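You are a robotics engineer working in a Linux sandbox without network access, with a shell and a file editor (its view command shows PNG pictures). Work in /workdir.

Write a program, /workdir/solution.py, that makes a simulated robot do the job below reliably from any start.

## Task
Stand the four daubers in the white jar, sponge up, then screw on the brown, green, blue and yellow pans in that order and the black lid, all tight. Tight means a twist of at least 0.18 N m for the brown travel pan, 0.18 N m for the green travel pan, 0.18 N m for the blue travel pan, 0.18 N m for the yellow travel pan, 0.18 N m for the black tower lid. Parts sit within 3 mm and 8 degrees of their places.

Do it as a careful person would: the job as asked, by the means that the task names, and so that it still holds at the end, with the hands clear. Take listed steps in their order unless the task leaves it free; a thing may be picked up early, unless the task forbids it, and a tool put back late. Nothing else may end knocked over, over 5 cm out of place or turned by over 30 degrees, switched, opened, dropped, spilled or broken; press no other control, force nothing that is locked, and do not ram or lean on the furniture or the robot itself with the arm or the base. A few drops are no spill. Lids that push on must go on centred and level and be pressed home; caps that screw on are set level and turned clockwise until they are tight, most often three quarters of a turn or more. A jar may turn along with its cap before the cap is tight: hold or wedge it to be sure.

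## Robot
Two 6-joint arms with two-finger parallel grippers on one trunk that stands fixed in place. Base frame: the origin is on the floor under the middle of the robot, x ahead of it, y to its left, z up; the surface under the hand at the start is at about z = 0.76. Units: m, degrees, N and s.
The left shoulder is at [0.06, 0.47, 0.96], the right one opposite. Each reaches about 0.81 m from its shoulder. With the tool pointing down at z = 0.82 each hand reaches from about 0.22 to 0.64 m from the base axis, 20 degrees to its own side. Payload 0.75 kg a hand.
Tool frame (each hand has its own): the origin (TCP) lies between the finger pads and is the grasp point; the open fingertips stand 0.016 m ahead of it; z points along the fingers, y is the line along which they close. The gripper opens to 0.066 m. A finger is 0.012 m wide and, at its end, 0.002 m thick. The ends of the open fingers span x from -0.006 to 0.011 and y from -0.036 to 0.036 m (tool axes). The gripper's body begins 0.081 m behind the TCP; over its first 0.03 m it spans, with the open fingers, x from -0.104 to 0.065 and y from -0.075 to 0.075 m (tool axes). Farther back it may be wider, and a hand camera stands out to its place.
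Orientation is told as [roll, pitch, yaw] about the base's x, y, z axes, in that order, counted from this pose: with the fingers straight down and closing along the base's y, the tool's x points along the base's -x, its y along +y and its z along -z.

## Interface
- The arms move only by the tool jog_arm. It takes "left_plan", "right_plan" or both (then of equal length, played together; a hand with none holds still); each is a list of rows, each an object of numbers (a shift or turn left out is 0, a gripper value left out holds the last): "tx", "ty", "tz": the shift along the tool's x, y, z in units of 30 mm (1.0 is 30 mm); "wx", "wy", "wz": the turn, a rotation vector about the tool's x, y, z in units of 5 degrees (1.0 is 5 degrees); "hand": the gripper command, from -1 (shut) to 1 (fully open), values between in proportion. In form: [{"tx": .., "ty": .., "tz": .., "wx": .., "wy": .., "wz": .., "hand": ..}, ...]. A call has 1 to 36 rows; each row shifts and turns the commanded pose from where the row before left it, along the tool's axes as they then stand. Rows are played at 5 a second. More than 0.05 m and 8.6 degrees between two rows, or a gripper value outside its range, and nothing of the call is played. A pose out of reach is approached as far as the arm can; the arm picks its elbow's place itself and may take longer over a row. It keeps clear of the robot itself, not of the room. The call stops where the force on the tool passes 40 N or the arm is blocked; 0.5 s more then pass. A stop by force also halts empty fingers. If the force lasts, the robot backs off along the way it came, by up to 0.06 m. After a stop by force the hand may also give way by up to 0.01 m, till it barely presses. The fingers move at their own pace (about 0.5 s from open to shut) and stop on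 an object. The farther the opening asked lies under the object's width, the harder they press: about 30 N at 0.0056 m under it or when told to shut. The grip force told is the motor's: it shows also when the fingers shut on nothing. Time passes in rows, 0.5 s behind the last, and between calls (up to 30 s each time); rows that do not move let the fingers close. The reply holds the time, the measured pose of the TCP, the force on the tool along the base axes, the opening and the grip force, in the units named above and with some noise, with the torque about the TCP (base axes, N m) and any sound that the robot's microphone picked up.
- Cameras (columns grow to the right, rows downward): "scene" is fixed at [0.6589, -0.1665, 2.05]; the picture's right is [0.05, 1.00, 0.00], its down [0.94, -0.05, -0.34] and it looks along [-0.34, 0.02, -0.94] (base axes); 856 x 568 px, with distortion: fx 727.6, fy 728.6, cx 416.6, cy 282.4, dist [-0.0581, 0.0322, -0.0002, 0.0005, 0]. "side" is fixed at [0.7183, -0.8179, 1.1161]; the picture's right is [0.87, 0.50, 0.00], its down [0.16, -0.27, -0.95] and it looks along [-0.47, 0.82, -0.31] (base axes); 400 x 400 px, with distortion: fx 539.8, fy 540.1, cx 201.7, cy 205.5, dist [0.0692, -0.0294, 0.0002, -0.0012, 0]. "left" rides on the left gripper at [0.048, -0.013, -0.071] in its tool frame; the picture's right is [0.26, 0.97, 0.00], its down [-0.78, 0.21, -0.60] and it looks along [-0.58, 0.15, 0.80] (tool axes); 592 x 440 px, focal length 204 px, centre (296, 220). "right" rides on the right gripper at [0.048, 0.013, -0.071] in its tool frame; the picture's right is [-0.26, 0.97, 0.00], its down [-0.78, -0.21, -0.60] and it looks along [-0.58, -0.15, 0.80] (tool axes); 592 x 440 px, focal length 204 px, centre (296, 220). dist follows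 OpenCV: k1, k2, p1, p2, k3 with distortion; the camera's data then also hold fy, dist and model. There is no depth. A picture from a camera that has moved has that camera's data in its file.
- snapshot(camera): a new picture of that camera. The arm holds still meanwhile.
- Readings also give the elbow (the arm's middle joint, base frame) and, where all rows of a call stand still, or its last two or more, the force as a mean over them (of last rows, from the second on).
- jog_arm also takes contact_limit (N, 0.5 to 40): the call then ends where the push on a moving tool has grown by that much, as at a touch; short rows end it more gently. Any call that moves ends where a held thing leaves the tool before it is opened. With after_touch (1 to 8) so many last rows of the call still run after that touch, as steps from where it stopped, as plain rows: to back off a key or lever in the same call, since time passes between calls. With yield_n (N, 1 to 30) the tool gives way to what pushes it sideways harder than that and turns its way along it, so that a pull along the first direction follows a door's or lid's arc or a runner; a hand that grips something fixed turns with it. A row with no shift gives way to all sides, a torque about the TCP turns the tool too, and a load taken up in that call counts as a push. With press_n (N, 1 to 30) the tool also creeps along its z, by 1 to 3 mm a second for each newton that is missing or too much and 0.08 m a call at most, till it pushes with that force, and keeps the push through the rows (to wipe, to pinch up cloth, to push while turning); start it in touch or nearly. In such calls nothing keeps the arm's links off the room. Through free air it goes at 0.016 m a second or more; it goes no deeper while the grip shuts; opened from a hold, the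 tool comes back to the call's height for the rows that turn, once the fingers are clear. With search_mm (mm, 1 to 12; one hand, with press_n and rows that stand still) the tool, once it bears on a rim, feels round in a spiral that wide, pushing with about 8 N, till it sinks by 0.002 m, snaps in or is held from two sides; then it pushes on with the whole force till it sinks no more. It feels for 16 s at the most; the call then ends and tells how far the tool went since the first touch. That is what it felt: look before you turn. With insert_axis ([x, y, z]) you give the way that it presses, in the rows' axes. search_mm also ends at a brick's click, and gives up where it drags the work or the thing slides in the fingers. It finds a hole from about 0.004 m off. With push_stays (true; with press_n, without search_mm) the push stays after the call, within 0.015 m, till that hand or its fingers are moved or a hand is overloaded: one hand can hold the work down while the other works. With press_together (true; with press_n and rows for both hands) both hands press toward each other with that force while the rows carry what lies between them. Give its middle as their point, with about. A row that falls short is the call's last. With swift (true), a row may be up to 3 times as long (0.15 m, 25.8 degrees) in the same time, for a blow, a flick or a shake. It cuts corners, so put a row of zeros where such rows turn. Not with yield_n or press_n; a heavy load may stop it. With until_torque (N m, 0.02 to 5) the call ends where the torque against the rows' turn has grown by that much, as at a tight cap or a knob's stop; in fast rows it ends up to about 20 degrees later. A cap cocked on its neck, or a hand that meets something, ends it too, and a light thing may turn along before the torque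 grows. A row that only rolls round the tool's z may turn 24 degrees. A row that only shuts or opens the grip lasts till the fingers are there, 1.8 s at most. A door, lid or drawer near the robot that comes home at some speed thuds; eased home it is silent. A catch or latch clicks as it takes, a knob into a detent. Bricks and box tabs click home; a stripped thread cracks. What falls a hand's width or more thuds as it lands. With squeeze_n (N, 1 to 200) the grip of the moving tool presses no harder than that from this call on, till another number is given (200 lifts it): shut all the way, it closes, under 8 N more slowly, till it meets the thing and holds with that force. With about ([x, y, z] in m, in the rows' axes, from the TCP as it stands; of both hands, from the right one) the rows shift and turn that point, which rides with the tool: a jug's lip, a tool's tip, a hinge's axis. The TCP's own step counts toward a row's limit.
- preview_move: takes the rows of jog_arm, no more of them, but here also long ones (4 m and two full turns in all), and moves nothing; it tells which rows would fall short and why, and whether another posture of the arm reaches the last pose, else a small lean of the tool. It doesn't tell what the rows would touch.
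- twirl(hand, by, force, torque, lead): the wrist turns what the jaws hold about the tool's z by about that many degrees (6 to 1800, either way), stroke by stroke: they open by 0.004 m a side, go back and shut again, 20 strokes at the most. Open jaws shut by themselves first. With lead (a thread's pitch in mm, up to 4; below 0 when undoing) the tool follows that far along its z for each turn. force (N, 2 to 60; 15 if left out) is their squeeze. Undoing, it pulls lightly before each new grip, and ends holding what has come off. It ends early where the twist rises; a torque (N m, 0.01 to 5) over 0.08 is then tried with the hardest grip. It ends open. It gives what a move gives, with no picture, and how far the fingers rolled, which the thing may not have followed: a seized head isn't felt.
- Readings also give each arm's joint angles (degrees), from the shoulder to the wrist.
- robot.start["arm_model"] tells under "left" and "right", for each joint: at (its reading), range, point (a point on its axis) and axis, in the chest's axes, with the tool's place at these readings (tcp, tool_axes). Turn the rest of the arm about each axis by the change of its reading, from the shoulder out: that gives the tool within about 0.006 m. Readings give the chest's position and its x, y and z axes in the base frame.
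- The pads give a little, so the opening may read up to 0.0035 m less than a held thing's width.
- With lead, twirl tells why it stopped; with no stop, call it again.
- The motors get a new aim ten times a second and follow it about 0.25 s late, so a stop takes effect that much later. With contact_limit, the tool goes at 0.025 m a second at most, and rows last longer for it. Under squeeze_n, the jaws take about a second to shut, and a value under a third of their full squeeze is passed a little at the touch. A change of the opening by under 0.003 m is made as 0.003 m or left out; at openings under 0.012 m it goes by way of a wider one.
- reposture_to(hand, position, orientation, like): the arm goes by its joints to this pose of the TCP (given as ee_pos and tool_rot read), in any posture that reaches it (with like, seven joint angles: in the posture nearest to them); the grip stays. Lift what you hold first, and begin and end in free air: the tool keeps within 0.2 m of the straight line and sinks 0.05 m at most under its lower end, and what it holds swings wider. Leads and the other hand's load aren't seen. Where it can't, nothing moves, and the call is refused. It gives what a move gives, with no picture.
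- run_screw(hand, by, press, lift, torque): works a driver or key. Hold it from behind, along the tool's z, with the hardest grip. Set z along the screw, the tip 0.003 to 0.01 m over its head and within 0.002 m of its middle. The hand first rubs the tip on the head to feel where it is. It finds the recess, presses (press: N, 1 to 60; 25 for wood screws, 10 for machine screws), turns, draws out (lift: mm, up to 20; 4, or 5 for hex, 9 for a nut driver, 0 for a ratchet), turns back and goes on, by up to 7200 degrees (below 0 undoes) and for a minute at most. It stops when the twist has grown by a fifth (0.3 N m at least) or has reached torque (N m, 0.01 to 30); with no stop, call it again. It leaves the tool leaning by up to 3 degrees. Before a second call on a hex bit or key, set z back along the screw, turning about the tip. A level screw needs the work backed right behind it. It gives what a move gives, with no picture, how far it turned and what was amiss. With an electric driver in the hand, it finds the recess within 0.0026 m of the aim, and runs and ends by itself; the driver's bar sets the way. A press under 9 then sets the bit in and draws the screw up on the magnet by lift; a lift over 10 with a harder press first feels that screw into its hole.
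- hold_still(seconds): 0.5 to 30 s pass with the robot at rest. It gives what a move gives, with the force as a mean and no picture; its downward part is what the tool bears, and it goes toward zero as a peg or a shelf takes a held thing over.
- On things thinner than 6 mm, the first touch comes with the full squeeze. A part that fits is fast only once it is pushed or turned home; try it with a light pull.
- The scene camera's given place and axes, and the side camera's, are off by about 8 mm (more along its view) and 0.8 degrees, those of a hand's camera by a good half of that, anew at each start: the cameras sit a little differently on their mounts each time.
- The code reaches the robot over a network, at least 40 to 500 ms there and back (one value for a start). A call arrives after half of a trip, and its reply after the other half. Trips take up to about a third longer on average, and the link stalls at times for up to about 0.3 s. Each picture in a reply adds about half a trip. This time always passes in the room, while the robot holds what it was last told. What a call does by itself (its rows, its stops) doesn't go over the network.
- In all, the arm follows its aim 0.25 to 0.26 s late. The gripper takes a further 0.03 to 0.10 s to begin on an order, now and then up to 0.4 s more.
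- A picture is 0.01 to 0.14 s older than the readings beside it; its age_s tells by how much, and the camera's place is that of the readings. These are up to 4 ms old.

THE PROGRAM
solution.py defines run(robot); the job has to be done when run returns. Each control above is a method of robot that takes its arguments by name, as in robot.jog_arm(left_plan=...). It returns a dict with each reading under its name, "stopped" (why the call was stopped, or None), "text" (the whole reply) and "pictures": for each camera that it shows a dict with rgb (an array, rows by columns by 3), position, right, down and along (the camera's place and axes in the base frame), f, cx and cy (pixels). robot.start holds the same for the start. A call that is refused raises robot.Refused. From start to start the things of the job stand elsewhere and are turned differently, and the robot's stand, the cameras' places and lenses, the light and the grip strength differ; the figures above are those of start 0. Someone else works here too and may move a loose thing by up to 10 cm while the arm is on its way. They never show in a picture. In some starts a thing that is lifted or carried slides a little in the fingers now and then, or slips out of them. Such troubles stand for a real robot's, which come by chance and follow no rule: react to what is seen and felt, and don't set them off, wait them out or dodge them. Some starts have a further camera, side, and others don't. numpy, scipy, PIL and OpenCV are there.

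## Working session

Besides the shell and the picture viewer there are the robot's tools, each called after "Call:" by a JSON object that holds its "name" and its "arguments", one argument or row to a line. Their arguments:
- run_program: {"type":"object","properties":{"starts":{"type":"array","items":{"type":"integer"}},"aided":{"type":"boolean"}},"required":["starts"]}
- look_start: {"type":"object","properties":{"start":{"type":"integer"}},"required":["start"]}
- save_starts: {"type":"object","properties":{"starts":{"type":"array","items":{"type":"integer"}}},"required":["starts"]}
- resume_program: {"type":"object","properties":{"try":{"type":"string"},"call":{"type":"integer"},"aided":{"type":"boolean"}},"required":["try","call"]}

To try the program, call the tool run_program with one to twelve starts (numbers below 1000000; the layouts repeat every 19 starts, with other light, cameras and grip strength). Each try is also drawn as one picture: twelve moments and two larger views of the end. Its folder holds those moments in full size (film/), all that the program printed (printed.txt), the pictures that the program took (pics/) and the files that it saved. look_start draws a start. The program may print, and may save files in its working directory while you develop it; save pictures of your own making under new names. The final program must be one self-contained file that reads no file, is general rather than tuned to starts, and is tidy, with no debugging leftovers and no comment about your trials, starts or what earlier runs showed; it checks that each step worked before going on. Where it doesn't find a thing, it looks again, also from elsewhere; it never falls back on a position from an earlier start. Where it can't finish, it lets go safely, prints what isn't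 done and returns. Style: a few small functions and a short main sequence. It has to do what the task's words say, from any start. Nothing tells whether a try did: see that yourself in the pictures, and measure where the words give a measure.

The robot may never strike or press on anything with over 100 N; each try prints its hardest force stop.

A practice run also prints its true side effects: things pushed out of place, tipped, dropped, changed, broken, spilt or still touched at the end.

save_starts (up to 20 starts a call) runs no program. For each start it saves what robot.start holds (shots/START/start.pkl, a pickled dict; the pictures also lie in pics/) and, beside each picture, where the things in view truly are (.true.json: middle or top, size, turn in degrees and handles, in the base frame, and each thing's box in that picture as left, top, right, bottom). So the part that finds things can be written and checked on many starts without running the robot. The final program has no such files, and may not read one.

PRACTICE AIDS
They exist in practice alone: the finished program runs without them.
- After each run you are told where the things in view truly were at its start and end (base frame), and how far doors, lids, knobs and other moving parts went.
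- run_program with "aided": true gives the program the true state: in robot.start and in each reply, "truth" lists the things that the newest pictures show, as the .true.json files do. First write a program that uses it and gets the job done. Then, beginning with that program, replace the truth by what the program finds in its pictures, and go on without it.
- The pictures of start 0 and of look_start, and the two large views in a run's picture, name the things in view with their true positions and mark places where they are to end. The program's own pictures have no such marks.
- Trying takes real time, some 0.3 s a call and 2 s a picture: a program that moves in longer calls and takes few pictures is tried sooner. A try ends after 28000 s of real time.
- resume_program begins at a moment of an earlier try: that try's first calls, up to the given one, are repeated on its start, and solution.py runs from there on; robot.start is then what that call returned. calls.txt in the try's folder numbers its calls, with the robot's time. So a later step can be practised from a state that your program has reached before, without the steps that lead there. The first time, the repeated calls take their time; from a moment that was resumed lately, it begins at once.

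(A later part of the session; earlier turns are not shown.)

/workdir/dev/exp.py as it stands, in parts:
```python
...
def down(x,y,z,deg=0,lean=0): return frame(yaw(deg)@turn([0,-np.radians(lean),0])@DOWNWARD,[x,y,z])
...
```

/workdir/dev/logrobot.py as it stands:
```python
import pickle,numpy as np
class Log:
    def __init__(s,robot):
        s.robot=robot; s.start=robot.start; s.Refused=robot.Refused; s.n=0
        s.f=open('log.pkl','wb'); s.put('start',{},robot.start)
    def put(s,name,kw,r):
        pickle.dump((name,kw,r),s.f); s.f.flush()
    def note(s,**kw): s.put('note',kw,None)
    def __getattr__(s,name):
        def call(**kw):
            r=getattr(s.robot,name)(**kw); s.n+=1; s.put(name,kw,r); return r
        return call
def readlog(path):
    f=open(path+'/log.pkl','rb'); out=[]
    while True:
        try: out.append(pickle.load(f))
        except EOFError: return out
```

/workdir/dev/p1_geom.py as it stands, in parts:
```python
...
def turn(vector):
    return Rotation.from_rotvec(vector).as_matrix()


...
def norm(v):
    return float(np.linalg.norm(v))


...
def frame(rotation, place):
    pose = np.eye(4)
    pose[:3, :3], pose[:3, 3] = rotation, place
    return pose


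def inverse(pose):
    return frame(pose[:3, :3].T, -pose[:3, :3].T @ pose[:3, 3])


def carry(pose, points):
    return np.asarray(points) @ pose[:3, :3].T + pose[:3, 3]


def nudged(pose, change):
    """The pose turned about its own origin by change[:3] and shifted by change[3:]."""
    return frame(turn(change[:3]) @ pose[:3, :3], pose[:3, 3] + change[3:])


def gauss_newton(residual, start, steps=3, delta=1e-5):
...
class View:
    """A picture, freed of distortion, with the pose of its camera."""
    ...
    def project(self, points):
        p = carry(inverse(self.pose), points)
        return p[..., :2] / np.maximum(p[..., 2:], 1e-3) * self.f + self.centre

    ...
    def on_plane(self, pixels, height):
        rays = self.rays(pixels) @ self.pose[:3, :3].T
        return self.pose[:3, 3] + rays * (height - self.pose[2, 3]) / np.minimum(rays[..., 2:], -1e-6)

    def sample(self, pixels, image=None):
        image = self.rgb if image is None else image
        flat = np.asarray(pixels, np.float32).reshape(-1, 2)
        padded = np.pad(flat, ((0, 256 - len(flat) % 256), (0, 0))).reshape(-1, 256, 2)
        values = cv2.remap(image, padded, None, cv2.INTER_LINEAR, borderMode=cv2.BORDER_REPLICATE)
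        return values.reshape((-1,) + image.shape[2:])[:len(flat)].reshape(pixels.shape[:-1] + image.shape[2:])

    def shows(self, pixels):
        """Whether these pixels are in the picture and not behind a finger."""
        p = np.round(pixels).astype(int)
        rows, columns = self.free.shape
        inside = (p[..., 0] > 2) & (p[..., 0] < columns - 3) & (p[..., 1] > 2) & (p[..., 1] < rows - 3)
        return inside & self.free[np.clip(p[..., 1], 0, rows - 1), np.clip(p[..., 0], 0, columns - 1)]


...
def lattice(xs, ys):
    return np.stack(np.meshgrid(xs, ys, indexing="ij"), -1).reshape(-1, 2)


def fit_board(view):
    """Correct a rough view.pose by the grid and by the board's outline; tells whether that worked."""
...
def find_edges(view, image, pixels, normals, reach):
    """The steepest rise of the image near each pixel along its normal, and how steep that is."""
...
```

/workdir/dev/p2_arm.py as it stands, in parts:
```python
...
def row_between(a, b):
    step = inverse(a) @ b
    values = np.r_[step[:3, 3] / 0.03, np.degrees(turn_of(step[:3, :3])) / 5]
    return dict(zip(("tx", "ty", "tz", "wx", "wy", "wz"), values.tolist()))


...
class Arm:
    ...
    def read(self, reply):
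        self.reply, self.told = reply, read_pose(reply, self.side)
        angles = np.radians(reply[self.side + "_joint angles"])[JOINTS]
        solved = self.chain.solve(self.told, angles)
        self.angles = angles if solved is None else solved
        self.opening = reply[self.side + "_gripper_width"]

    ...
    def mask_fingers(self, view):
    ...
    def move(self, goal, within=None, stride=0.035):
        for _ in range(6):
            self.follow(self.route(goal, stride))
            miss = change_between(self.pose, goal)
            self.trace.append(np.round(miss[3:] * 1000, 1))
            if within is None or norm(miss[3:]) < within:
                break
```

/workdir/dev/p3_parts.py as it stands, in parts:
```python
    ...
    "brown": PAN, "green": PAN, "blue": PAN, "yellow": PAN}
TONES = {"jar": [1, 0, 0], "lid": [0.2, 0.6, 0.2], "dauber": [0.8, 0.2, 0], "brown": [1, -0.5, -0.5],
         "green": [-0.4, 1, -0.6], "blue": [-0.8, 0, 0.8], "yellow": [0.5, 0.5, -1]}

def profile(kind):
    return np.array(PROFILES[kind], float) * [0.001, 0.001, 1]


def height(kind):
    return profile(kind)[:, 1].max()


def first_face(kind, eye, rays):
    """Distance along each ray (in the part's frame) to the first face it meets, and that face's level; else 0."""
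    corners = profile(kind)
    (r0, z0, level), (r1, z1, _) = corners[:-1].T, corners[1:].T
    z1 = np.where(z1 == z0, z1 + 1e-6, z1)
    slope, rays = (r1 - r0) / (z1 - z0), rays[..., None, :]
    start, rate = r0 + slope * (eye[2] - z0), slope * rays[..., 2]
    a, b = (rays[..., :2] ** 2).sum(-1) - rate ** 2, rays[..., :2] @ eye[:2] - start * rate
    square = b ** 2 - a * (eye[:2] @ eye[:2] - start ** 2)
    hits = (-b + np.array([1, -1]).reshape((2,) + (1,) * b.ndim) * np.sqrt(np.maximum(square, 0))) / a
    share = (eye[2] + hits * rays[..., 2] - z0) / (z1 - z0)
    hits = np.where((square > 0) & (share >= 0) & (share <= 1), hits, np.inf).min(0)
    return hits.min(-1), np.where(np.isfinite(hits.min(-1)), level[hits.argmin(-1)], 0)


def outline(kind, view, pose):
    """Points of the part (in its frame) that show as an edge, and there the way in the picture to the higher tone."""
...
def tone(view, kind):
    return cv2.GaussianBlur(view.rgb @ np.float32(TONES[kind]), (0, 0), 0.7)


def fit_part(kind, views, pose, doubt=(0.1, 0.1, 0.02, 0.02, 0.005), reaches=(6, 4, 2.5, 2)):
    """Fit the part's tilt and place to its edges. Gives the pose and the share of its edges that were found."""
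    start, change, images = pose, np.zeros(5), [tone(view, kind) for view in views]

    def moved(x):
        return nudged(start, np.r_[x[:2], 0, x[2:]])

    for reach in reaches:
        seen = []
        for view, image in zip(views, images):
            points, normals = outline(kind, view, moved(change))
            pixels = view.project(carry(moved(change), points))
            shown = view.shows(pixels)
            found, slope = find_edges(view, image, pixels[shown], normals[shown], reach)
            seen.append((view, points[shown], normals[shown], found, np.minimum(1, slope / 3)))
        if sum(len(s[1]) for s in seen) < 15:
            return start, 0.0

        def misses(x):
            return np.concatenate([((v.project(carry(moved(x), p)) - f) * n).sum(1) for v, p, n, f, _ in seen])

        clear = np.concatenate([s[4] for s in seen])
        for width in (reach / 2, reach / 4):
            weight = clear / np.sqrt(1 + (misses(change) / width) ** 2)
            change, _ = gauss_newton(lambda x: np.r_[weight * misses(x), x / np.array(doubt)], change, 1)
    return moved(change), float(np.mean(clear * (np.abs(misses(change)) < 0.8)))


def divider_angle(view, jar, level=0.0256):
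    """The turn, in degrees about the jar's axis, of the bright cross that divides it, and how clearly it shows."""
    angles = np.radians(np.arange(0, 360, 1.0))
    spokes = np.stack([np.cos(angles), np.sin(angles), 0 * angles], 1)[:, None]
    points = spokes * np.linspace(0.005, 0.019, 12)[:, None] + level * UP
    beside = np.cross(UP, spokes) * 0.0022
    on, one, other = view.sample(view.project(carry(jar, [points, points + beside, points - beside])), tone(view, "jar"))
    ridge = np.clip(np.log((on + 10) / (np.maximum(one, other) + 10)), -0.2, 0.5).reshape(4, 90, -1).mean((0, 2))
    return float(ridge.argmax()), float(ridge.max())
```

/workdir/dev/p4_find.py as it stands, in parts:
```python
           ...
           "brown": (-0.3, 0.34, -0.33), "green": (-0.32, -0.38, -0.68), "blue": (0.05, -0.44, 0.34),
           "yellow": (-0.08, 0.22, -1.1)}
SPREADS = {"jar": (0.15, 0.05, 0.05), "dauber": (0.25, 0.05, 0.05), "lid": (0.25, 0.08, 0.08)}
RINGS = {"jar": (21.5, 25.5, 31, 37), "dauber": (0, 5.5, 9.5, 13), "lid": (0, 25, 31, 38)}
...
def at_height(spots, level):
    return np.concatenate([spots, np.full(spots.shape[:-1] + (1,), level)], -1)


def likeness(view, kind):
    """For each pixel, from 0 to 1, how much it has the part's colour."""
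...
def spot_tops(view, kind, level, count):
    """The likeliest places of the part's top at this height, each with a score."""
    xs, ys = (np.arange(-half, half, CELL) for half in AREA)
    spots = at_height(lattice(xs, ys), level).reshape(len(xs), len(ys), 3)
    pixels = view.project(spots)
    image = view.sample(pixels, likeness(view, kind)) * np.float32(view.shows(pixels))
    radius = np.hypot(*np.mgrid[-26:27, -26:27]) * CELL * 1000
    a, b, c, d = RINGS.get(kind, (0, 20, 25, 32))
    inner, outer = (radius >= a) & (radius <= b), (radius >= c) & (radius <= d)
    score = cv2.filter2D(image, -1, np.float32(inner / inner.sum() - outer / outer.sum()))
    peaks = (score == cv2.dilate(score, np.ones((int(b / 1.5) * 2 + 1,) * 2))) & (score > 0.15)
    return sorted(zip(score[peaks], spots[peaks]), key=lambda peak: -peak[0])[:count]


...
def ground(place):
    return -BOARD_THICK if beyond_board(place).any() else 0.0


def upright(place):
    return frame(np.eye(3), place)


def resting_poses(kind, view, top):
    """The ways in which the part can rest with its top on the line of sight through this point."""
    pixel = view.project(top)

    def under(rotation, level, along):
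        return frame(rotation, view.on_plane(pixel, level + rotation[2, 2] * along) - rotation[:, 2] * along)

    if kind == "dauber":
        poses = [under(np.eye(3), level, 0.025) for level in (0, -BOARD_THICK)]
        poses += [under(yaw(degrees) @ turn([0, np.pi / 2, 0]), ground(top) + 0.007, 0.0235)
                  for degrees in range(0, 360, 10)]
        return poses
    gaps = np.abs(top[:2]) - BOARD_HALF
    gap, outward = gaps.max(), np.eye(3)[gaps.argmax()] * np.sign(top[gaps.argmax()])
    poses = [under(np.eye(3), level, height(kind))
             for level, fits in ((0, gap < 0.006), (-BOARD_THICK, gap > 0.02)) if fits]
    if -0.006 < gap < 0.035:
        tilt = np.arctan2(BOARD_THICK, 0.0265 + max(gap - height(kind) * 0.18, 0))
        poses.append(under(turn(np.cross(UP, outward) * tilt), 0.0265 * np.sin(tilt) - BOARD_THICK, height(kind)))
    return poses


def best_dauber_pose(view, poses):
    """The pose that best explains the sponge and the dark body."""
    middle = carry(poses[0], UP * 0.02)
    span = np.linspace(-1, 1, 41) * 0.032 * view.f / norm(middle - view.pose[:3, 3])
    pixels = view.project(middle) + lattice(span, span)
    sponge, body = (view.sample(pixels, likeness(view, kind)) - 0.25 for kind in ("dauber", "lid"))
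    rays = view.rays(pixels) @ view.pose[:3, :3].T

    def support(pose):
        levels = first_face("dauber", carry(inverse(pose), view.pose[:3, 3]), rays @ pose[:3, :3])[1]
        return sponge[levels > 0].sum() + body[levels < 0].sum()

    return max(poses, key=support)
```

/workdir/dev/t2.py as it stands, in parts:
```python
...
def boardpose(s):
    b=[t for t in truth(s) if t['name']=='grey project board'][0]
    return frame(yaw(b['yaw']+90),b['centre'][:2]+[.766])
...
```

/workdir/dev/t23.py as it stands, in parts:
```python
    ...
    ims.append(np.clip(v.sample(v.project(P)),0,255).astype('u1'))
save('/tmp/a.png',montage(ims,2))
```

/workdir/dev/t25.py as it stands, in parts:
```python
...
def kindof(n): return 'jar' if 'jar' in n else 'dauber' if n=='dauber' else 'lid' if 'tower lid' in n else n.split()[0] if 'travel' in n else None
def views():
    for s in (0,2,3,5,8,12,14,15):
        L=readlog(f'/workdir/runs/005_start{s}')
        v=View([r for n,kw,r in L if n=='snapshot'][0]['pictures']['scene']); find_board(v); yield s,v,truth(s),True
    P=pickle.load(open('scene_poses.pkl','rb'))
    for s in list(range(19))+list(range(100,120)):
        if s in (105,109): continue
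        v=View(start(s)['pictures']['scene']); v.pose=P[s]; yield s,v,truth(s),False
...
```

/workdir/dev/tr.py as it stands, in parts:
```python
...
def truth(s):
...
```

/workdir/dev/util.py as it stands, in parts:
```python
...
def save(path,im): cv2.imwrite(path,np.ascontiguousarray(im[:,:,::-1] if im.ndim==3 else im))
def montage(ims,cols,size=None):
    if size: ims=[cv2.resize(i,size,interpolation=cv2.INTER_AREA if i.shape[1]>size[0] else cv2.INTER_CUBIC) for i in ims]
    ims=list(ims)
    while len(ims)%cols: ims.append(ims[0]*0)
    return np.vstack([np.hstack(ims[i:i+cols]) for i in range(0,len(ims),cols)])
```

```bash
cd /workdir/dev; cat >> p4_find.py <<'E'


def lettered(view, lid):
    """Whether the lid's white lettering shows on it."""
    spots = lattice(*[np.arange(-0.024, 0.024, 0.001)] * 2)
    radius = np.hypot(*spots.T)
    grey = view.sample(view.project(carry(lid, at_height(spots, height("lid"))))).mean(1)
    return np.percentile(grey[radius < 0.016], 92) > 1.3 * np.percentile(grey[(radius > 0.02) & (radius < 0.024)], 85)


def find_parts(kind, view, level=None):
    """Poses of the parts of this kind in the view, likeliest first: at rest, or upright with the foot at this level."""
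    found = []
    for score, top in spot_tops(view, kind, height(kind) + (level or 0), 8):
        poses = resting_poses(kind, view, top) if level is None else [upright(top - UP * height(kind))]
        if kind == "dauber":
            poses = [best_dauber_pose(view, poses)]
        fits = [fit_part(kind, view, pose, RESTING, (4, 2.5, 2)) for pose in poses]
        pose, quality = max(fits, key=lambda fit: fit[1])
        if kind != "lid" or lettered(view, pose):
            found.append((score * quality, pose, score, quality))
    return sorted(found, key=lambda f: -f[0])
E
python3 - <<'E'
import re
p='/workdir/dev/p3_parts.py'; s=open(p).read()
a=s.index('def fit_part'); b=s.index('def divider_angle')
s=s[:a]+'''def fit_part(kind, view, pose, doubt, reaches=(6, 4, 2.5, 2)):
    """Fit the part's tilt and place to its edges. Gives the pose and the share of its edges that were found."""
    image, change = tone(view, kind), np.zeros(6)
    for reach in reaches:
        points, normals = outline(kind, view, nudged(pose, change))
        pixels = view.project(carry(nudged(pose, change), points))
        shown = view.shows(pixels)
        if shown.sum() < 12:
            return pose, 0.0
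        points, normals = points[shown], normals[shown]
        found, slope = find_edges(view, image, pixels[shown], normals, reach)

        def misses(x):
            return ((view.project(carry(nudged(pose, x), points)) - found) * normals).sum(1)

        clear = np.minimum(1, slope / 3)
        for width in (reach / 2, reach / 4):
            weight = clear / np.sqrt(1 + (misses(change) / width) ** 2)
            change, _ = gauss_newton(lambda x: np.r_[weight * misses(x), x / doubt], change, 1)
    return nudged(pose, change), float(np.mean(clear * (np.abs(misses(change)) < 0.8)))


'''+s[b:]
s=s.replace('''

def profile(kind):''','''
# How far a fit may turn (about x, y, z) and shift a part from the pose that it starts with.
RESTING, FREE = np.array([0.005, 0.005, 0.1, 0.02, 0.02, 0.0002]), np.array([0.1, 0.1, 0.1, 0.02, 0.02, 0.005])


def profile(kind):''',1)
s=s.replace('"dauber": [0.8, 0.2, 0]','"dauber": [0, 1, 0]')
open(p,'w').write(s)
E
cat > t26.py <<'E'
from t25 import *
T={};F={};E={}
for s,v,tr,parked in views():
    B=t2.boardpose(s)
    for k in ('jar','dauber','lid','brown'):
        true=[(carry(inverse(B),t['centre']),t) for t in tr if kindof(t['name'])==k]
        for sc,p,s1,q in find_parts(k,v):
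            c=carry(p,UP*height(k)/2); d,t=min([(norm(c[:2]-x[:2]),t) for x,t in true],key=lambda a:a[0]); ok=d<.025
            (T if ok else F).setdefault(k,[]).append((round(float(sc),2),round(float(s1),2),round(q,2),s,parked,tuple((c[:2]*1e3).round().astype(int).tolist())))
            tilt=np.degrees(np.arccos(p[2,2].clip(-1,1)))
            if ok and (abs(tilt-t['tilt'])>4 or d>.005 or t['tilt']>45): print('  ',s,parked,k,'err %.1f'%(d*1e3),'tilt %.0f'%tilt,t['tilt'],p[:3,2],round(float(sc),2))
for k in T:
    print(k,'true',len(T[k]),np.percentile([t[0] for t in T[k]],[0,10,50,100]),'parked',sorted(t[:3] for t in T[k] if t[4])[:4]); print('   false',len(F.get(k,[])),sorted(F.get(k,[]))[::-1][:5])
E
time python3 t26.py
```

```text
   3 True dauber err 1.9 tilt 90 90 [-1.   -0.01 -0.  ] 0.58
   5 True dauber err 0.2 tilt 90 90 [1.   0.06 0.  ] 0.41
   5 True dauber err 6.5 tilt 90 0 [-0.99  0.13  0.  ] 0.26
   5 True brown err 1.6 tilt 0 11 [ 0. -0.  1.] 0.7
   8 True dauber err 6.9 tilt 90 0 [ 0.35 -0.94  0.  ] 0.5
   8 True dauber err 7.0 tilt 90 0 [ 0.48 -0.88  0.  ] 0.45
   14 True dauber err 0.4 tilt 90 90 [-1.   -0.04 -0.  ] 0.52
   14 True dauber err 0.3 tilt 90 90 [-1.   -0.03 -0.  ] 0.44
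   3 False dauber err 2.0 tilt 90 90 [-1. -0. -0.] 0.28
   4 False dauber err 11.0 tilt 90 0 [ 0.4  -0.92  0.  ] 0.46
   4 False dauber err 13.4 tilt 90 0 [ 0.37 -0.93  0.  ] 0.45
   4 False dauber err 12.3 tilt 90 0 [ 0.37 -0.93  0.  ] 0.41
   4 False dauber err 13.2 tilt 90 0 [ 0.4  -0.92  0.  ] 0.38
   5 False dauber err 0.2 tilt 90 90 [1.   0.06 0.  ] 0.4
   5 False dauber err 6.4 tilt 90 0 [-0.99  0.14  0.  ] 0.24
   5 False brown err 1.5 tilt 0 11 [ 0. -0.  1.] 0.68
   6 False brown err 2.6 tilt 0 12 [ 0. -0.  1.] 0.87
   7 False dauber err 7.1 tilt 90 0 [-1.   -0.02  0.  ] 0.2
   8 False dauber err 7.1 tilt 90 0 [ 0.47 -0.88  0.  ] 0.48
   10 False dauber err 17.9 tilt 90 0 [-0.67 -0.74  0.  ] 0.31
   10 False dauber err 7.0 tilt 90 0 [ 0.99 -0.12  0.  ] 0.28
   11 False dauber err 7.5 tilt 90 0 [ 0.33 -0.94  0.  ] 0.49
   11 False dauber err 8.2 tilt 90 0 [ 0.49 -0.87  0.  ] 0.42
   11 False brown err 15.1 tilt 10 8 [ 0.01 -0.17  0.98] 0.16
   12 False dauber err 9.7 tilt 90 0 [-0.81 -0.58  0.  ] 0.39
   12 False dauber err 9.4 tilt 90 0 [-0.39 -0.92  0.  ] 0.35
   12 False dauber err 7.0 tilt 90 0 [ 0.16 -0.99  0.  ] 0.2
   14 False dauber err 0.4 tilt 90 90 [-1.   -0.04 -0.  ] 0.55
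   14 False dauber err 0.4 tilt 90 90 [-1.   -0.03 -0.  ] 0.45
   16 False lid err 8.1 tilt 0 0 [-0.  0.  1.] 0.13
   17 False dauber err 13.8 tilt 90 0 [-0.95 -0.32  0.  ] 0.48
   18 False dauber err 15.2 tilt 90 0 [-0.98 -0.19  0.  ] 0.58
   18 False dauber err 12.9 tilt 90 0 [-0.83 -0.56  0.  ] 0.53
   18 False dauber err 2.3 tilt 90 0 [ 0.84 -0.54  0.  ] 0.45
   18 False dauber err 3.6 tilt 90 0 [ 0.84 -0.55  0.  ] 0.39
   18 False lid err 18.3 tilt 0 0 [-0.  0.  1.] 0.25
   100 False dauber err 0.6 tilt 90 90 [ 1.    0.05 -0.  ] 0.4
   100 False brown err 1.9 tilt 0 11 [0. 0. 1.] 0.88
   101 False dauber err 2.3 tilt 90 90 [-1.   -0.09 -0.  ] 0.13
   101 False brown err 1.1 tilt 0 12 [ 0. -0.  1.] 0.64
   104 False dauber err 12.5 tilt 90 0 [ 0.07  1.   -0.  ] 0.22
   106 False dauber err 11.8 tilt 90 0 [ 0.83 -0.56  0.  ] 0.6
   108 False dauber err 10.1 tilt 90 0 [0.15 0.99 0.  ] 0.25
   110 False lid err 1.1 tilt 0 12 [ 0. -0.  1.] 0.37
   111 False dauber err 11.8 tilt 90 0 [-0.02  1.    0.  ] 0.27
   111 False dauber err 11.2 tilt 90 0 [0.95 0.3  0.  ] 0.2
   112 False dauber err 15.1 tilt 90 0 [-0.99 -0.11  0.  ] 0.45
   113 False dauber err 7.9 tilt 90 0 [ 0.96 -0.27  0.  ] 0.46
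   113 False dauber err 12.8 tilt 90 0 [-0.9   0.43  0.  ] 0.42
   113 False dauber err 7.2 tilt 90 0 [ 0.97 -0.26  0.  ] 0.35
   114 False dauber err 13.0 tilt 90 0 [0.46 0.89 0.  ] 0.31
   114 False dauber err 8.7 tilt 90 0 [ 0.16 -0.99  0.  ] 0.3
   115 False dauber err 4.5 tilt 90 0 [ 0.76 -0.65  0.  ] 0.52
   115 False dauber err 8.6 tilt 90 0 [ 0.73 -0.68  0.  ] 0.41
   117 False dauber err 1.5 tilt 90 90 [-1.   -0.01 -0.  ] 0.48
   118 False lid err 10.9 tilt 9 8 [ 0.   -0.16  0.99] 0.13
   119 False dauber err 0.2 tilt 90 90 [1.   0.04 0.  ] 0.46
   119 False brown err 1.4 tilt 0 11 [0. 0. 1.] 0.9
jar true 45 [0.11 0.25 0.43 0.59] parked [(0.22, 0.27, 0.85), (0.35, 0.42, 0.85), (0.42, 0.49, 0.86), (0.48, 0.5, 0.96)]
   false 13 [(0.07, 0.19, 0.35, 18, False, (109, -188)), (0.06, 0.28, 0.23, 112, False, (198, -44)), (0.06, 0.17, 0.33, 117, False, (-36, -225)), (0.05, 0.18, 0.28, 119, False, (207, 19)), (0.05, 0.18, 0.26, 10, False, (210, -7))]
dauber true 179 [0.13 0.39 0.67 0.9 ] parked [(0.26, 0.64, 0.41), (0.41, 0.56, 0.73), (0.44, 0.51, 0.87), (0.45, 0.74, 0.61)]
   false 30 [(0.17, 0.46, 0.37, 16, False, (-201, -81)), (0.17, 0.34, 0.49, 111, False, (-179, -340)), (0.16, 0.41, 0.4, 111, False, (-178, -325)), (0.16, 0.37, 0.43, 0, False, (-168, -55)), (0.16, 0.34, 0.46, 12, True, (-182, 349))]
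lid true 43 [0.13 0.24 0.47 0.77] parked [(0.37, 0.43, 0.85), (0.4, 0.61, 0.65), (0.42, 0.63, 0.66), (0.53, 0.66, 0.8)]
   false 6 [(0.09, 0.24, 0.38, 107, False, (96, 178)), (0.07, 0.34, 0.22, 108, False, (-173, 186)), (0.06, 0.26, 0.23, 116, False, (-167, -185)), (0.05, 0.22, 0.24, 7, False, (-207, 212)), (0.04, 0.19, 0.23, 3, False, (-135, -61))]
brown true 45 [0.16 0.66 0.9  0.97] parked [(0.7, 0.94, 0.74), (0.76, 0.97, 0.78), (0.78, 0.89, 0.87), (0.88, 0.97, 0.91)]
   false 48 [(0.1, 0.27, 0.35, 3, False, (-170, -214)), (0.09, 0.28, 0.32, 3, True, (-169, -377)), (0.09, 0.27, 0.34, 3, True, (-170, -215)), (0.08, 0.33, 0.24, 3, True, (-173, 80)), (0.07, 0.21, 0.36, 106, False, (-150, -254))]
real	0m41.563s
user	0m40.511s
sys	0m1.713s
```

```bash
cd /workdir/dev; cat > t27.py <<'E'
from t25 import *; from util import *
ims=[]
for s,v,tr,parked in views():
    if s not in (3,5,8,14,4,18,106,101,113,117,100): continue
    B=t2.boardpose(s)
    for t in tr:
        if t['name']!='dauber': continue
        c=carry(inverse(B),t['centre']); m=v.project(c)
        if not v.shows(m): continue
        k=4; M=np.array([[k,0,80-k*m[0]],[0,k,80-k*m[1]]]); im=np.clip(cv2.warpAffine(v.rgb,M,(160,160),flags=cv2.INTER_CUBIC)*1.4,0,255).astype('u1')
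        cv2.putText(im,'%d %d'%(s,t['tilt']),(2,12),0,.45,(255,255,0)); ims.append(im)
save('/tmp/a.png',montage(ims[:54],9))
E
python3 t27.py
```

```text
(no output)
```

View /tmp/a.png

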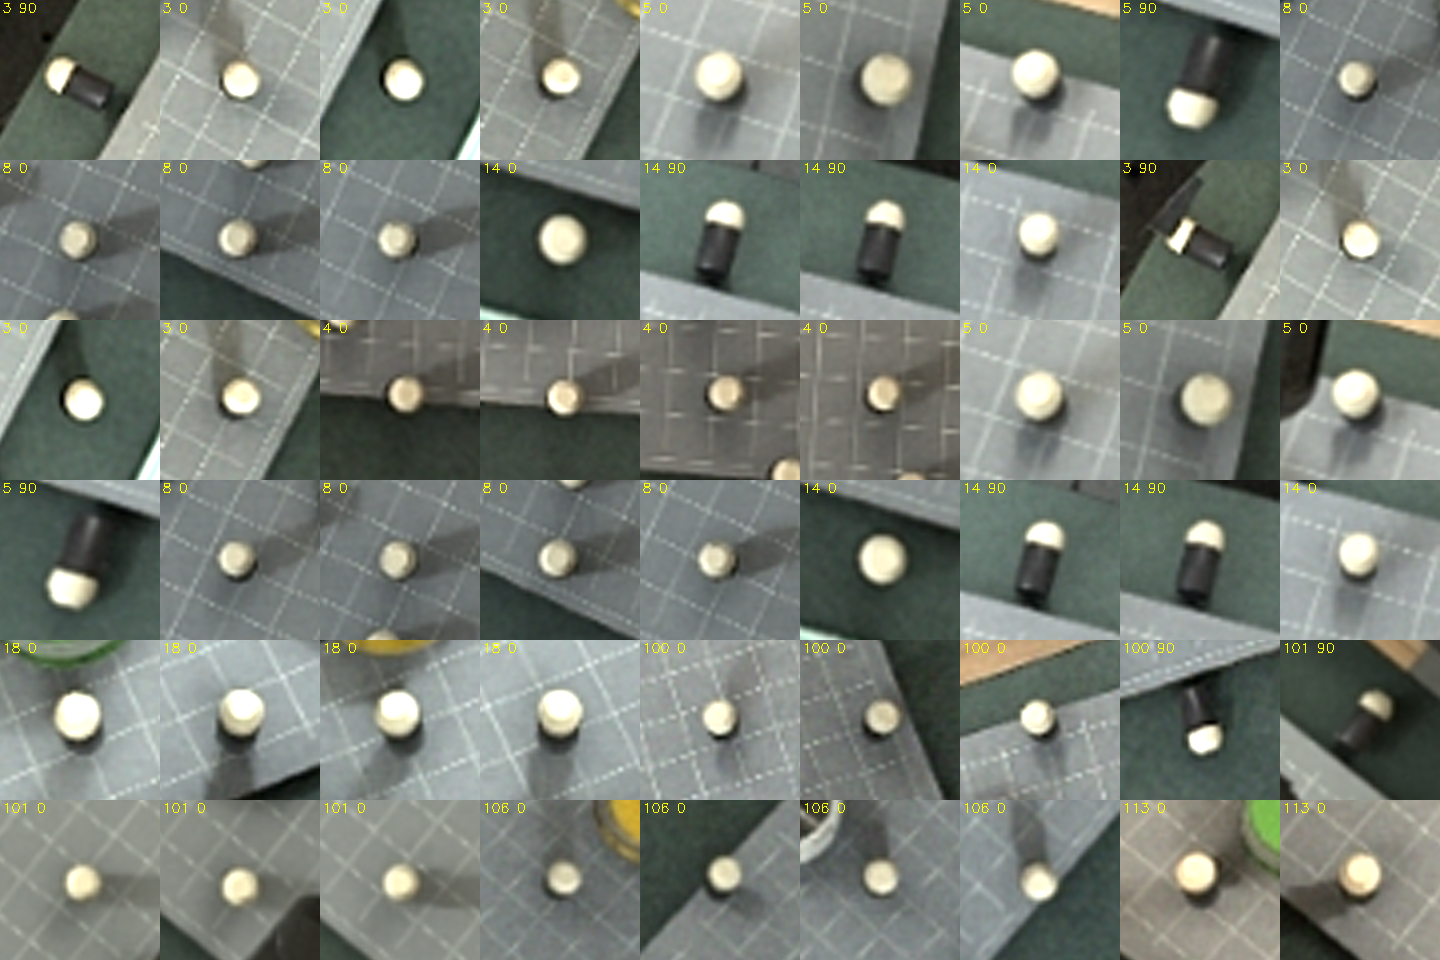

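```bash
cd /workdir/dev; sed -i 's/likeness(view, kind)) - 0.25 for kind in ("dauber", "lid"))/likeness(view, kind)) - 0.4 for kind in ("dauber", "body"))/; s/"yellow": (-0.08, 0.22, -1.1)}/"yellow": (-0.08, 0.22, -1.1), "body": (-0.9, 0.04, 0.02)}/; s/"lid": (0.25, 0.08, 0.08)}/"lid": (0.25, 0.08, 0.08),\n           "body": (0.25, 0.1, 0.1)}/' p4_find.py; python3 t26.py | grep -v brown
```

```text
   3 True dauber err 1.9 tilt 90 90 [-1.   -0.01 -0.  ] 0.58
   5 True dauber err 0.2 tilt 90 90 [1.   0.06 0.  ] 0.41
   14 True dauber err 0.4 tilt 90 90 [-1.   -0.04 -0.  ] 0.52
   14 True dauber err 0.3 tilt 90 90 [-1.   -0.03 -0.  ] 0.44
   3 False dauber err 2.0 tilt 90 90 [-1. -0. -0.] 0.28
   5 False dauber err 0.2 tilt 90 90 [1.   0.06 0.  ] 0.4
   10 False dauber err 6.2 tilt 0 0 [-0. -0.  1.] 0.53
   11 False dauber err 9.0 tilt 90 0 [0.14 0.99 0.  ] 0.43
   11 False dauber err 8.2 tilt 90 0 [ 0.49 -0.87  0.  ] 0.42
   12 False dauber err 9.7 tilt 90 0 [-0.81 -0.58  0.  ] 0.39
   12 False dauber err 9.4 tilt 90 0 [-0.39 -0.92  0.  ] 0.35
   12 False dauber err 7.0 tilt 90 0 [ 0.16 -0.99  0.  ] 0.2
   14 False dauber err 0.4 tilt 90 90 [-1.   -0.04 -0.  ] 0.55
   14 False dauber err 0.4 tilt 90 90 [-1.   -0.03 -0.  ] 0.45
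   16 False lid err 8.1 tilt 0 0 [-0.  0.  1.] 0.13
   18 False dauber err 15.2 tilt 90 0 [-0.98 -0.19  0.  ] 0.58
   18 False dauber err 2.3 tilt 90 0 [ 0.84 -0.54  0.  ] 0.45
   18 False lid err 18.3 tilt 0 0 [-0.  0.  1.] 0.25
   100 False dauber err 0.6 tilt 90 90 [ 1.    0.05 -0.  ] 0.4
   101 False dauber err 2.3 tilt 90 90 [-1.   -0.09 -0.  ] 0.13
   104 False dauber err 12.5 tilt 90 0 [ 0.07  1.   -0.  ] 0.22
   108 False dauber err 10.1 tilt 90 0 [0.15 0.99 0.  ] 0.25
   110 False lid err 1.1 tilt 0 12 [ 0. -0.  1.] 0.37
   111 False dauber err 11.8 tilt 90 0 [-0.02  1.    0.  ] 0.27
   113 False dauber err 7.2 tilt 90 0 [ 0.97 -0.26  0.  ] 0.35
   114 False dauber err 8.7 tilt 90 0 [ 0.16 -0.99  0.  ] 0.3
   114 False dauber err 13.0 tilt 90 0 [ 0.53  0.85 -0.  ] 0.29
   117 False dauber err 1.4 tilt 90 90 [-1.   -0.05 -0.  ] 0.51
   118 False lid err 10.9 tilt 9 8 [ 0.   -0.16  0.99] 0.13
   119 False dauber err 0.2 tilt 90 90 [1.   0.04 0.  ] 0.46
jar true 45 [0.11 0.25 0.43 0.59] parked [(0.22, 0.27, 0.85), (0.35, 0.42, 0.85), (0.42, 0.49, 0.86), (0.48, 0.5, 0.96)]
   false 13 [(0.07, 0.19, 0.35, 18, False, (109, -188)), (0.06, 0.28, 0.23, 112, False, (198, -44)), (0.06, 0.17, 0.33, 117, False, (-36, -225)), (0.05, 0.18, 0.28, 119, False, (207, 19)), (0.05, 0.18, 0.26, 10, False, (210, -7))]
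dauber true 179 [0.13 0.43 0.68 0.9 ] parked [(0.41, 0.56, 0.73), (0.44, 0.51, 0.87), (0.45, 0.77, 0.58), (0.5, 0.84, 0.6)]
   false 30 [(0.17, 0.34, 0.49, 111, False, (-179, -340)), (0.16, 0.46, 0.35, 16, False, (-219, -86)), (0.16, 0.41, 0.4, 111, False, (-178, -325)), (0.16, 0.37, 0.43, 0, False, (-168, -55)), (0.16, 0.34, 0.46, 119, False, (-150, -213))]
lid true 43 [0.13 0.24 0.47 0.77] parked [(0.37, 0.43, 0.85), (0.4, 0.61, 0.65), (0.42, 0.63, 0.66), (0.53, 0.66, 0.8)]
   false 6 [(0.09, 0.24, 0.38, 107, False, (96, 178)), (0.07, 0.34, 0.22, 108, False, (-173, 186)), (0.06, 0.26, 0.23, 116, False, (-167, -185)), (0.05, 0.22, 0.24, 7, False, (-207, 212)), (0.04, 0.19, 0.23, 3, False, (-135, -61))]
   false 48 [(0.1, 0.27, 0.35, 3, False, (-170, -214)), (0.09, 0.28, 0.32, 3, True, (-169, -377)), (0.09, 0.27, 0.34, 3, True, (-170, -215)), (0.08, 0.33, 0.24, 3, True, (-173, 80)), (0.07, 0.21, 0.36, 106, False, (-150, -254))]
```

```bash
cd /workdir/dev; python3 - <<'E'
p='p4_find.py'; s=open(p).read()
a=s.index('def resting_poses'); b=s.index('def lettered')
s=s[:a]+'''def body_direction(view, sponge):
    """The level direction in which a lying dauber's dark body leaves this sponge."""
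    ways = np.array([yaw(degrees)[:, 0] for degrees in range(0, 360, 5)])[:, None]
    along, across = lattice(np.linspace(0.007, 0.021, 8), np.linspace(-0.005, 0.005, 5)).T[..., None]
    points = sponge + along * ways + across * np.cross(UP, ways)
    return ways[view.sample(view.project(points), likeness(view, "body")).sum(1).argmax(), 0]


def resting_poses(kind, view, top):
    """The ways in which the part can rest with its top on the line of sight through this point."""
    pixel, reach = view.project(top), 0.0235 if kind == "dauber" else height(kind)

    def under(rotation, level):
        return frame(rotation, view.on_plane(pixel, level + rotation[2, 2] * reach) - rotation[:, 2] * reach)

    foot = under(np.eye(3), 0)[:3, 3]
    gaps = np.abs(foot[:2]) - BOARD_HALF
    gap, outward = gaps.max(), np.eye(3)[gaps.argmax()] * np.sign(foot[gaps.argmax()])
    poses = [under(np.eye(3), level) for level, fits in ((0, gap < 0.006), (-BOARD_THICK, gap > radius(kind) - 0.007))
             if fits]
    if kind == "dauber":
        level = ground(foot) + radius(kind)
        poses.append(under(turn(np.cross(body_direction(view, view.on_plane(pixel, level)), UP) * np.pi / 2), level))
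    elif -0.006 < gap < 0.035:
        tilt = np.arctan2(BOARD_THICK, radius(kind) + max(gap - 0.18 * reach, 0))
        poses.append(under(turn(np.cross(UP, outward) * tilt), radius(kind) * np.sin(tilt) - BOARD_THICK))
    return poses


'''+s[b:]
s=s.replace('''        if kind == "dauber":
            poses = [best_dauber_pose(view, poses)]
''','')
s=s.replace("radius = np.hypot(*np.mgrid","out = np.hypot(*np.mgrid").replace("(radius >= a) & (radius <= b), (radius >= c) & (radius <= d)","(out >= a) & (out <= b), (out >= c) & (out <= d)")
s=s.replace("radius = np.hypot(*spots.T)","out = np.hypot(*spots.T)").replace("grey[radius < 0.016]","grey[out < 0.016]").replace("grey[(radius > 0.02) & (radius < 0.024)]","grey[(out > 0.02) & (out < 0.024)]")
open(p,'w').write(s)
p='p3_parts.py'; s=open(p).read()
s=s.replace('''def first_face''','''def radius(kind):
    return profile(kind)[:, 0].max()


def first_face''')
open(p,'w').write(s)
E
time python3 t26.py | cut -c1-220
```

```text
   3 True dauber err 1.9 tilt 90 90 [-1.    0.01 -0.  ] 0.58
   5 True dauber err 0.3 tilt 90 90 [1.   0.05 0.  ] 0.42
   5 True brown err 1.6 tilt 0 11 [ 0. -0.  1.] 0.7
   8 True dauber err 6.9 tilt 90 0 [ 0.36 -0.93  0.  ] 0.54
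   14 True dauber err 0.4 tilt 90 90 [-1.   -0.04 -0.  ] 0.53
   14 True dauber err 0.4 tilt 90 90 [-1.   -0.02 -0.  ] 0.45
   3 False dauber err 2.1 tilt 90 90 [-1. -0. -0.] 0.28
   5 False dauber err 0.3 tilt 90 90 [1.   0.06 0.  ] 0.41
   5 False brown err 1.5 tilt 0 11 [ 0. -0.  1.] 0.68
   6 False brown err 2.6 tilt 0 12 [ 0. -0.  1.] 0.87
   8 False dauber err 7.1 tilt 90 0 [ 0.33 -0.94  0.  ] 0.57
   11 False brown err 15.2 tilt 10 8 [ 0.01 -0.17  0.99] 0.17
   14 False dauber err 0.4 tilt 90 90 [-1.   -0.04 -0.  ] 0.55
   14 False dauber err 0.5 tilt 90 90 [-1.   -0.02 -0.  ] 0.44
   16 False lid err 8.1 tilt 0 0 [-0.  0.  1.] 0.13
   18 False lid err 18.3 tilt 0 0 [-0.  0.  1.] 0.25
   100 False dauber err 9.6 tilt 0 90 [0. 0. 1.] 0.41
   100 False brown err 1.9 tilt 0 11 [0. 0. 1.] 0.88
   101 False dauber err 2.3 tilt 90 90 [-1.   -0.09 -0.  ] 0.13
   101 False brown err 1.1 tilt 0 12 [ 0. -0.  1.] 0.64
   110 False lid err 1.1 tilt 0 12 [ 0. -0.  1.] 0.37
   115 False dauber err 4.5 tilt 90 0 [ 0.78 -0.62  0.  ] 0.56
   117 False dauber err 1.5 tilt 90 90 [-1.   -0.04 -0.  ] 0.51
   118 False lid err 10.8 tilt 9 8 [ 0.   -0.16  0.99] 0.14
   119 False dauber err 0.2 tilt 90 90 [1.   0.04 0.  ] 0.46
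   119 False brown err 1.4 tilt 0 11 [0. 0. 1.] 0.9
jar true 45 [0.11 0.25 0.43 0.59] parked [(0.22, 0.27, 0.84), (0.35, 0.42, 0.85), (0.42, 0.49, 0.86), (0.48, 0.5, 0.96)]
   false 13 [(0.07, 0.19, 0.35, 18, False, (109, -187)), (0.06, 0.28, 0.23, 112, False, (198, -44)), (0.06, 0.17, 0.33, 117, False, (-36, -225)), (0.05, 0.18, 0.28, 119, False, (207, 19)), (0.05, 0.18, 0.26, 10, False, (
dauber true 179 [0.13 0.52 0.69 0.9 ] parked [(0.42, 0.56, 0.75), (0.45, 0.51, 0.88), (0.5, 0.84, 0.6), (0.53, 0.6, 0.88)]
   false 30 [(0.21, 0.34, 0.63, 12, True, (-171, 336)), (0.2, 0.37, 0.53, 0, False, (-163, -67)), (0.2, 0.34, 0.59, 119, False, (-184, -214)), (0.19, 0.41, 0.47, 111, False, (-180, -328)), (0.18, 0.38, 0.47, 115, False, 
lid true 43 [0.13 0.24 0.47 0.77] parked [(0.37, 0.43, 0.85), (0.39, 0.61, 0.64), (0.42, 0.63, 0.66), (0.55, 0.55, 1.0)]
   false 6 [(0.09, 0.24, 0.38, 107, False, (96, 178)), (0.07, 0.34, 0.22, 108, False, (-173, 186)), (0.06, 0.26, 0.23, 116, False, (-167, -185)), (0.05, 0.22, 0.24, 7, False, (-207, 212)), (0.04, 0.19, 0.24, 3, False, (-
brown true 45 [0.17 0.66 0.9  0.97] parked [(0.7, 0.94, 0.74), (0.76, 0.97, 0.78), (0.79, 0.89, 0.88), (0.88, 0.97, 0.91)]
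   false 48 [(0.1, 0.27, 0.35, 3, False, (-170, -214)), (0.09, 0.28, 0.32, 3, True, (-169, -377)), (0.09, 0.27, 0.34, 3, True, (-170, -215)), (0.08, 0.33, 0.24, 3, True, (-173, 80)), (0.07, 0.21, 0.36, 106, False, (-150,
real	0m30.351s
user	0m30.129s
sys	0m1.235s
```

```bash
cd /workdir/dev; cat > t28.py <<'E'
from t25 import *
import time
T={};F={};E={}
for s in (0,3,5,12,14,15):
    L=readlog(f'/workdir/runs/005_start{s}'); B=t2.boardpose(s); last=L[0][2]; tr=truth(s)
    for n,kw,r in L:
        if n=='jog_arm': last=r
        if n!='snapshot' or kw['camera']=='scene': continue
        side=kw['camera']; v=View(r['pictures'][side]); v.pose=inverse(B)@v.told
        a=Arm.__new__(Arm); a.side=side; a.mount=MOUNTS[side]; a.opening=last[side+'_gripper_width']; a.mask_fingers(v)
        if not fit_board(v): print('no board'); continue
        for k in ('jar','dauber','lid','brown','blue'):
            true=[(carry(inverse(B),t['centre']),t) for t in tr if kindof(t['name'])==k]
            t0=time.time()
            for sc,p,s1,q in find_parts(k,v):
                c=carry(p,UP*height(k)/2); d,t=min([(norm(c[:2]-x[:2]),t) for x,t in true],key=lambda a:a[0]); ok=d<.025; dist=norm(c-v.pose[:3,3])
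                if dist>.25: continue
                (T if ok else F).setdefault(k,[]).append((round(float(sc),2),round(float(s1),2),round(q,2),s,tuple((c[:2]*1e3).round().astype(int).tolist())))
                tilt=np.degrees(np.arccos(p[2,2].clip(-1,1)))
                if ok and (abs(tilt-t['tilt'])>3 or d>.003 or t['tilt']>45): print('  ',s,k,'dist %.2f err %.1f'%(dist,d*1e3),'tilt %.0f'%tilt,t['tilt'],p[:3,2],round(float(s1),2),round(q,2))
for k in T:
    print(k,'true',len(T[k]),np.percentile([t[0] for t in T[k]],[0,10,50,100]),'q',np.percentile([t[2] for t in T[k]],[0,10,50,100])); print('   false',len(F.get(k,[])),sorted(F.get(k,[]))[::-1][:5])
print(time.time()-t0)
E
time python3 t28.py | cut -c1-220
```

```text
no board
no board
no board
no board
   0 lid dist 0.21 err 4.4 tilt 0 12 [-0. -0.  1.] 0.54 0.47
no board
   0 blue dist 0.20 err 11.3 tilt 0 0 [-0.  0.  1.] 0.4 0.11
no board
   3 brown dist 0.24 err 18.2 tilt 9 10 [ 0.15 -0.    0.99] 0.29 0.06
no board
   3 dauber dist 0.23 err 1.6 tilt 90 90 [-1. -0. -0.] 0.45 1.0
   3 blue dist 0.18 err 6.5 tilt 0 0 [ 0. -0.  1.] 0.48 0.13
   3 dauber dist 0.23 err 1.6 tilt 90 90 [-1.   -0.05 -0.  ] 0.44 1.0
no board
no board
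   5 dauber dist 0.24 err 0.3 tilt 90 90 [ 1.    0.02 -0.  ] 0.31 0.9
   5 dauber dist 0.16 err 3.9 tilt 90 0 [-0.85  0.53  0.  ] 0.58 0.5
   5 dauber dist 0.22 err 0.5 tilt 90 90 [ 1.    0.05 -0.  ] 0.28 0.88
   5 lid dist 0.17 err 10.3 tilt 0 0 [-0.  0.  1.] 0.55 0.4
no board
   5 dauber dist 0.23 err 0.4 tilt 90 90 [ 1.    0.02 -0.  ] 0.28 0.86
no board
   5 dauber dist 0.17 err 0.8 tilt 90 90 [ 0.99  0.13 -0.  ] 0.33 0.43
no board
no board
no board
   12 jar dist 0.22 err 15.0 tilt 0 12 [-0. -0.  1.] 0.19 0.19
no board
no board
   12 brown dist 0.23 err 4.3 tilt 12 0 [ 0.22 -0.    0.98] 0.21 0.31
   12 brown dist 0.23 err 17.4 tilt 0 0 [0. 0. 1.] 0.21 0.17
   12 jar dist 0.24 err 7.3 tilt 13 12 [ 0.22 -0.03  0.98] 0.18 0.31
no board
   12 blue dist 0.22 err 11.6 tilt 0 9 [-0.  0.  1.] 0.32 0.24
no board
no board
   14 blue dist 0.20 err 5.5 tilt 0 0 [0. 0. 1.] 0.58 0.15
   14 brown dist 0.15 err 3.7 tilt 0 0 [ 0. -0.  1.] 0.67 0.32
no board
   14 dauber dist 0.20 err 0.3 tilt 90 90 [-1.  0. -0.] 0.51 0.89
no board
no board
no board
no board
no board
no board
no board
no board
no board
dauber true 98 [0.14 0.38 0.63 0.9 ] q [0.43 0.84 0.92 1.  ]
   false 5 [(0.83, 0.91, 0.92, 12, (33, 144)), (0.11, 0.2, 0.52, 3, (-55, -31)), (0.06, 0.17, 0.35, 3, (-67, -28)), (0.05, 0.15, 0.34, 3, (-67, -43)), (0.04, 0.16, 0.24, 3, (-58, -45))]
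brown true 17 [0.02 0.06 0.81 0.97] q [0.06 0.25 0.96 1.  ]
   false 2 [(0.02, 0.2, 0.12, 3, (-166, -60)), (0.01, 0.17, 0.06, 14, (-165, -100))]
lid true 8 [0.13 0.19 0.39 0.63] q [0.26 0.36 0.85 0.98]
   false 0 []
blue true 29 [0.05 0.09 0.86 0.98] q [0.11 0.22 0.96 1.  ]
   false 0 []
jar true 19 [0.04 0.12 0.28 0.52] q [0.19 0.69 0.89 0.98]
   false 20 [(0.09, 0.27, 0.34, 12, (160, 146)), (0.08, 0.31, 0.26, 5, (-44, -130)), (0.07, 0.23, 0.31, 5, (197, -77)), (0.07, 0.18, 0.38, 14, (35, -229)), (0.05, 0.21, 0.22, 5, (-37, -41))]
0.27055931091308594
real	0m33.400s
user	0m47.952s
sys	0m1.039s
```

```bash
cd /workdir; cat > solution.py <<'E'
import sys,pickle; sys.path.insert(0,'/workdir/dev')
from exp import *
def run(robot):
    a=Arm(robot,'right'); a.trace=[]
    a.move(down(.3,-.12,.14,60))
    def pv(T):
        T=nudged(T,np.r_[0,0,0,0,0,BOARD_TOP]); up=T.copy(); up[2,3]=a.told[2,3]
        r=robot.preview_move(right_plan=[row_between(a.told,up),row_between(up,T)]); return r
    r=pv(down(.22,-.106,.015,0)); print(r)
    r=pv(down(.12,-.106,.015,0)); print(r)
    ok=pv(down(.35,-.15,.015,60))['text']; print(ok)
    for y in (-.1,-.3):
      for z in (.012,.06,.1):
        for d,l in ((0,0),(90,0),(180,0),(0,45),(60,25)):
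            lo,hi=.08,.34
            for i in range(6):
                m=(lo+hi)/2; t=pv(down(m,y,z,d,l))['text']
                if 'short' in t and t[:40]!=ok[:40]: lo=m; why=t
                else: hi=m
            print(y,z,d,l,'%.3f'%hi,why[:150].replace('\n',' '))
E
```

```text
(no output)
```

Call:
{"name": "run_program", "arguments": {
  "starts": [6],
  "aided": true
}}

```text
start 6: the program ran to its end; ended at 13 s after 184 calls; force stops 0; side effects: none; picture: runs/018_start6/film.png
truly, at the start (base frame, m): white dauber jar middle [0.381, -0.093, 0.783], turned -44.0 degrees; dauber middle [0.222, -0.106, 0.767], turned 95.0 degrees; dauber middle [0.341, 0.098, 0.78], turned -112.0 degrees; dauber middle [0.426, 0.194, 0.78], turned -17.0 degrees; dauber middle [0.426, 0.062, 0.78], turned 127.0 degrees; brown travel pan middle [0.457, -0.272, 0.775], turned -97.0 degrees; green travel pan middle [0.364, 0.162, 0.775], turned 65.0 degrees; blue travel pan middle [0.464, -0.15, 0.775], turned 81.0 degrees; yellow travel pan middle [0.27, -0.04, 0.775], turned 58.0 degrees; black tower lid middle [0.354, -0.305, 0.771], turned 77.0 degrees; grey project board middle [0.352, -0.035, 0.763], turned -89.0 degrees; fine red paintbrush middle [0.574, -0.041, 0.768], turned -33.0 degrees
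truly, at the end (base frame, m): white dauber jar middle [0.381, -0.093, 0.783], turned -44.0 degrees; dauber middle [0.222, -0.106, 0.767], turned 95.0 degrees; dauber middle [0.341, 0.098, 0.78], turned -112.0 degrees; dauber middle [0.426, 0.194, 0.78], turned -17.0 degrees; dauber middle [0.426, 0.062, 0.78], turned 127.0 degrees; brown travel pan middle [0.457, -0.272, 0.775], turned -97.0 degrees; green travel pan middle [0.364, 0.162, 0.775], turned 65.0 degrees; blue travel pan middle [0.464, -0.15, 0.775], turned 81.0 degrees; yellow travel pan middle [0.27, -0.04, 0.775], turned 58.0 degrees; black tower lid middle [0.354, -0.305, 0.771], turned 77.0 degrees; grey project board middle [0.352, -0.035, 0.763], turned -89.0 degrees; fine red paintbrush middle [0.574, -0.041, 0.768], turned -33.0 degrees; landscape card middle [0.698, -0.088, 0.767], turned -136.0 degrees; glass craft mat middle [0.69, -0.033, 0.762], turned -90.0 degrees; red rubber stamp strip middle [0.677, -0.294, 0.762], turned -99.0 degrees; cloud stencil pack middle [0.672, -0.274, 0.764], turned -81.0 degrees
the robot's body; short by 0.007 m and 0.0 degrees; another posture of the arm reaches t
-0.3 0.012 90 0 0.234 right hand would fall short: row 2 (row 2: the arm would meet the robot's body; short by 0.023 m and 0.0 degrees; no clear posture reaches the last po
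-0.3 0.012 180 0 0.202 right hand would fall short: row 2 (row 2: the arm would meet the robot's body; short by 0.008 m and 0.0 degrees; no clear posture reaches the last po
-0.3 0.012 0 45 0.279 right hand would fall short: row 2 (row 2: the arm would meet the robot's body; short by 0.045 m and 0.0 degrees; no clear posture reaches the last po
-0.3 0.012 60 25 0.251 right hand would fall short: row 2 (row 2: the arm would meet the robot's body; short by 0.025 m and 0.0 degrees; no clear posture reaches the last po
-0.3 0.06 0 0 0.190 right hand would fall short: row 2 (row 2: the arm would meet the robot's body; short by 0.009 m and 0.0 degrees; no clear posture reaches the last po
-0.3 0.06 90 0 0.218 right hand would fall short: row 2 (row 2: the arm would meet the robot's body; short by 0.011 m and 0.0 degrees; no clear posture reaches the last po
-0.3 0.06 180 0 0.186 right hand would fall short: row 2 (row 2: the arm would meet the robot's body; short by 0.004 m and 0.0 degrees; no clear posture reaches the last po
-0.3 0.06 0 45 0.206 right hand would fall short: row 2 (row 2: the arm would meet the robot's body; short by 0.004 m and 0.0 degrees; no clear posture reaches the last po
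-0.3 0.06 60 25 0.226 right hand would fall short: row 2 (row 2: the arm would meet the robot's body; short by 0.005 m and 0.0 degrees; no clear posture reaches the last po
-0.3 0.1 0 0 0.084 right hand would fall short: row 2 (row 2: the arm would meet the robot's body; short by 0.005 m and 0.0 degrees; no clear posture reaches the last po
-0.3 0.1 90 0 0.084 right hand would fall short: row 2 (row 2: the arm would meet the robot's body; short by 0.005 m and 0.0 degrees; no clear posture reaches the last po
-0.3 0.1 180 0 0.084 right hand would fall short: row 2 (row 2: the arm would meet the robot's body; short by 0.005 m and 0.0 degrees; no clear posture reaches the last po
-0.3 0.1 0 45 0.084 right hand would fall short: row 2 (row 2: the arm would meet the robot's body; short by 0.005 m and 0.0 degrees; no clear posture reaches the last po
-0.3 0.1 60 25 0.084 right hand would fall short: row 2 (row 2: the arm would meet the robot's body; short by 0.005 m and 0.0 degrees; no clear posture reaches the last po
```

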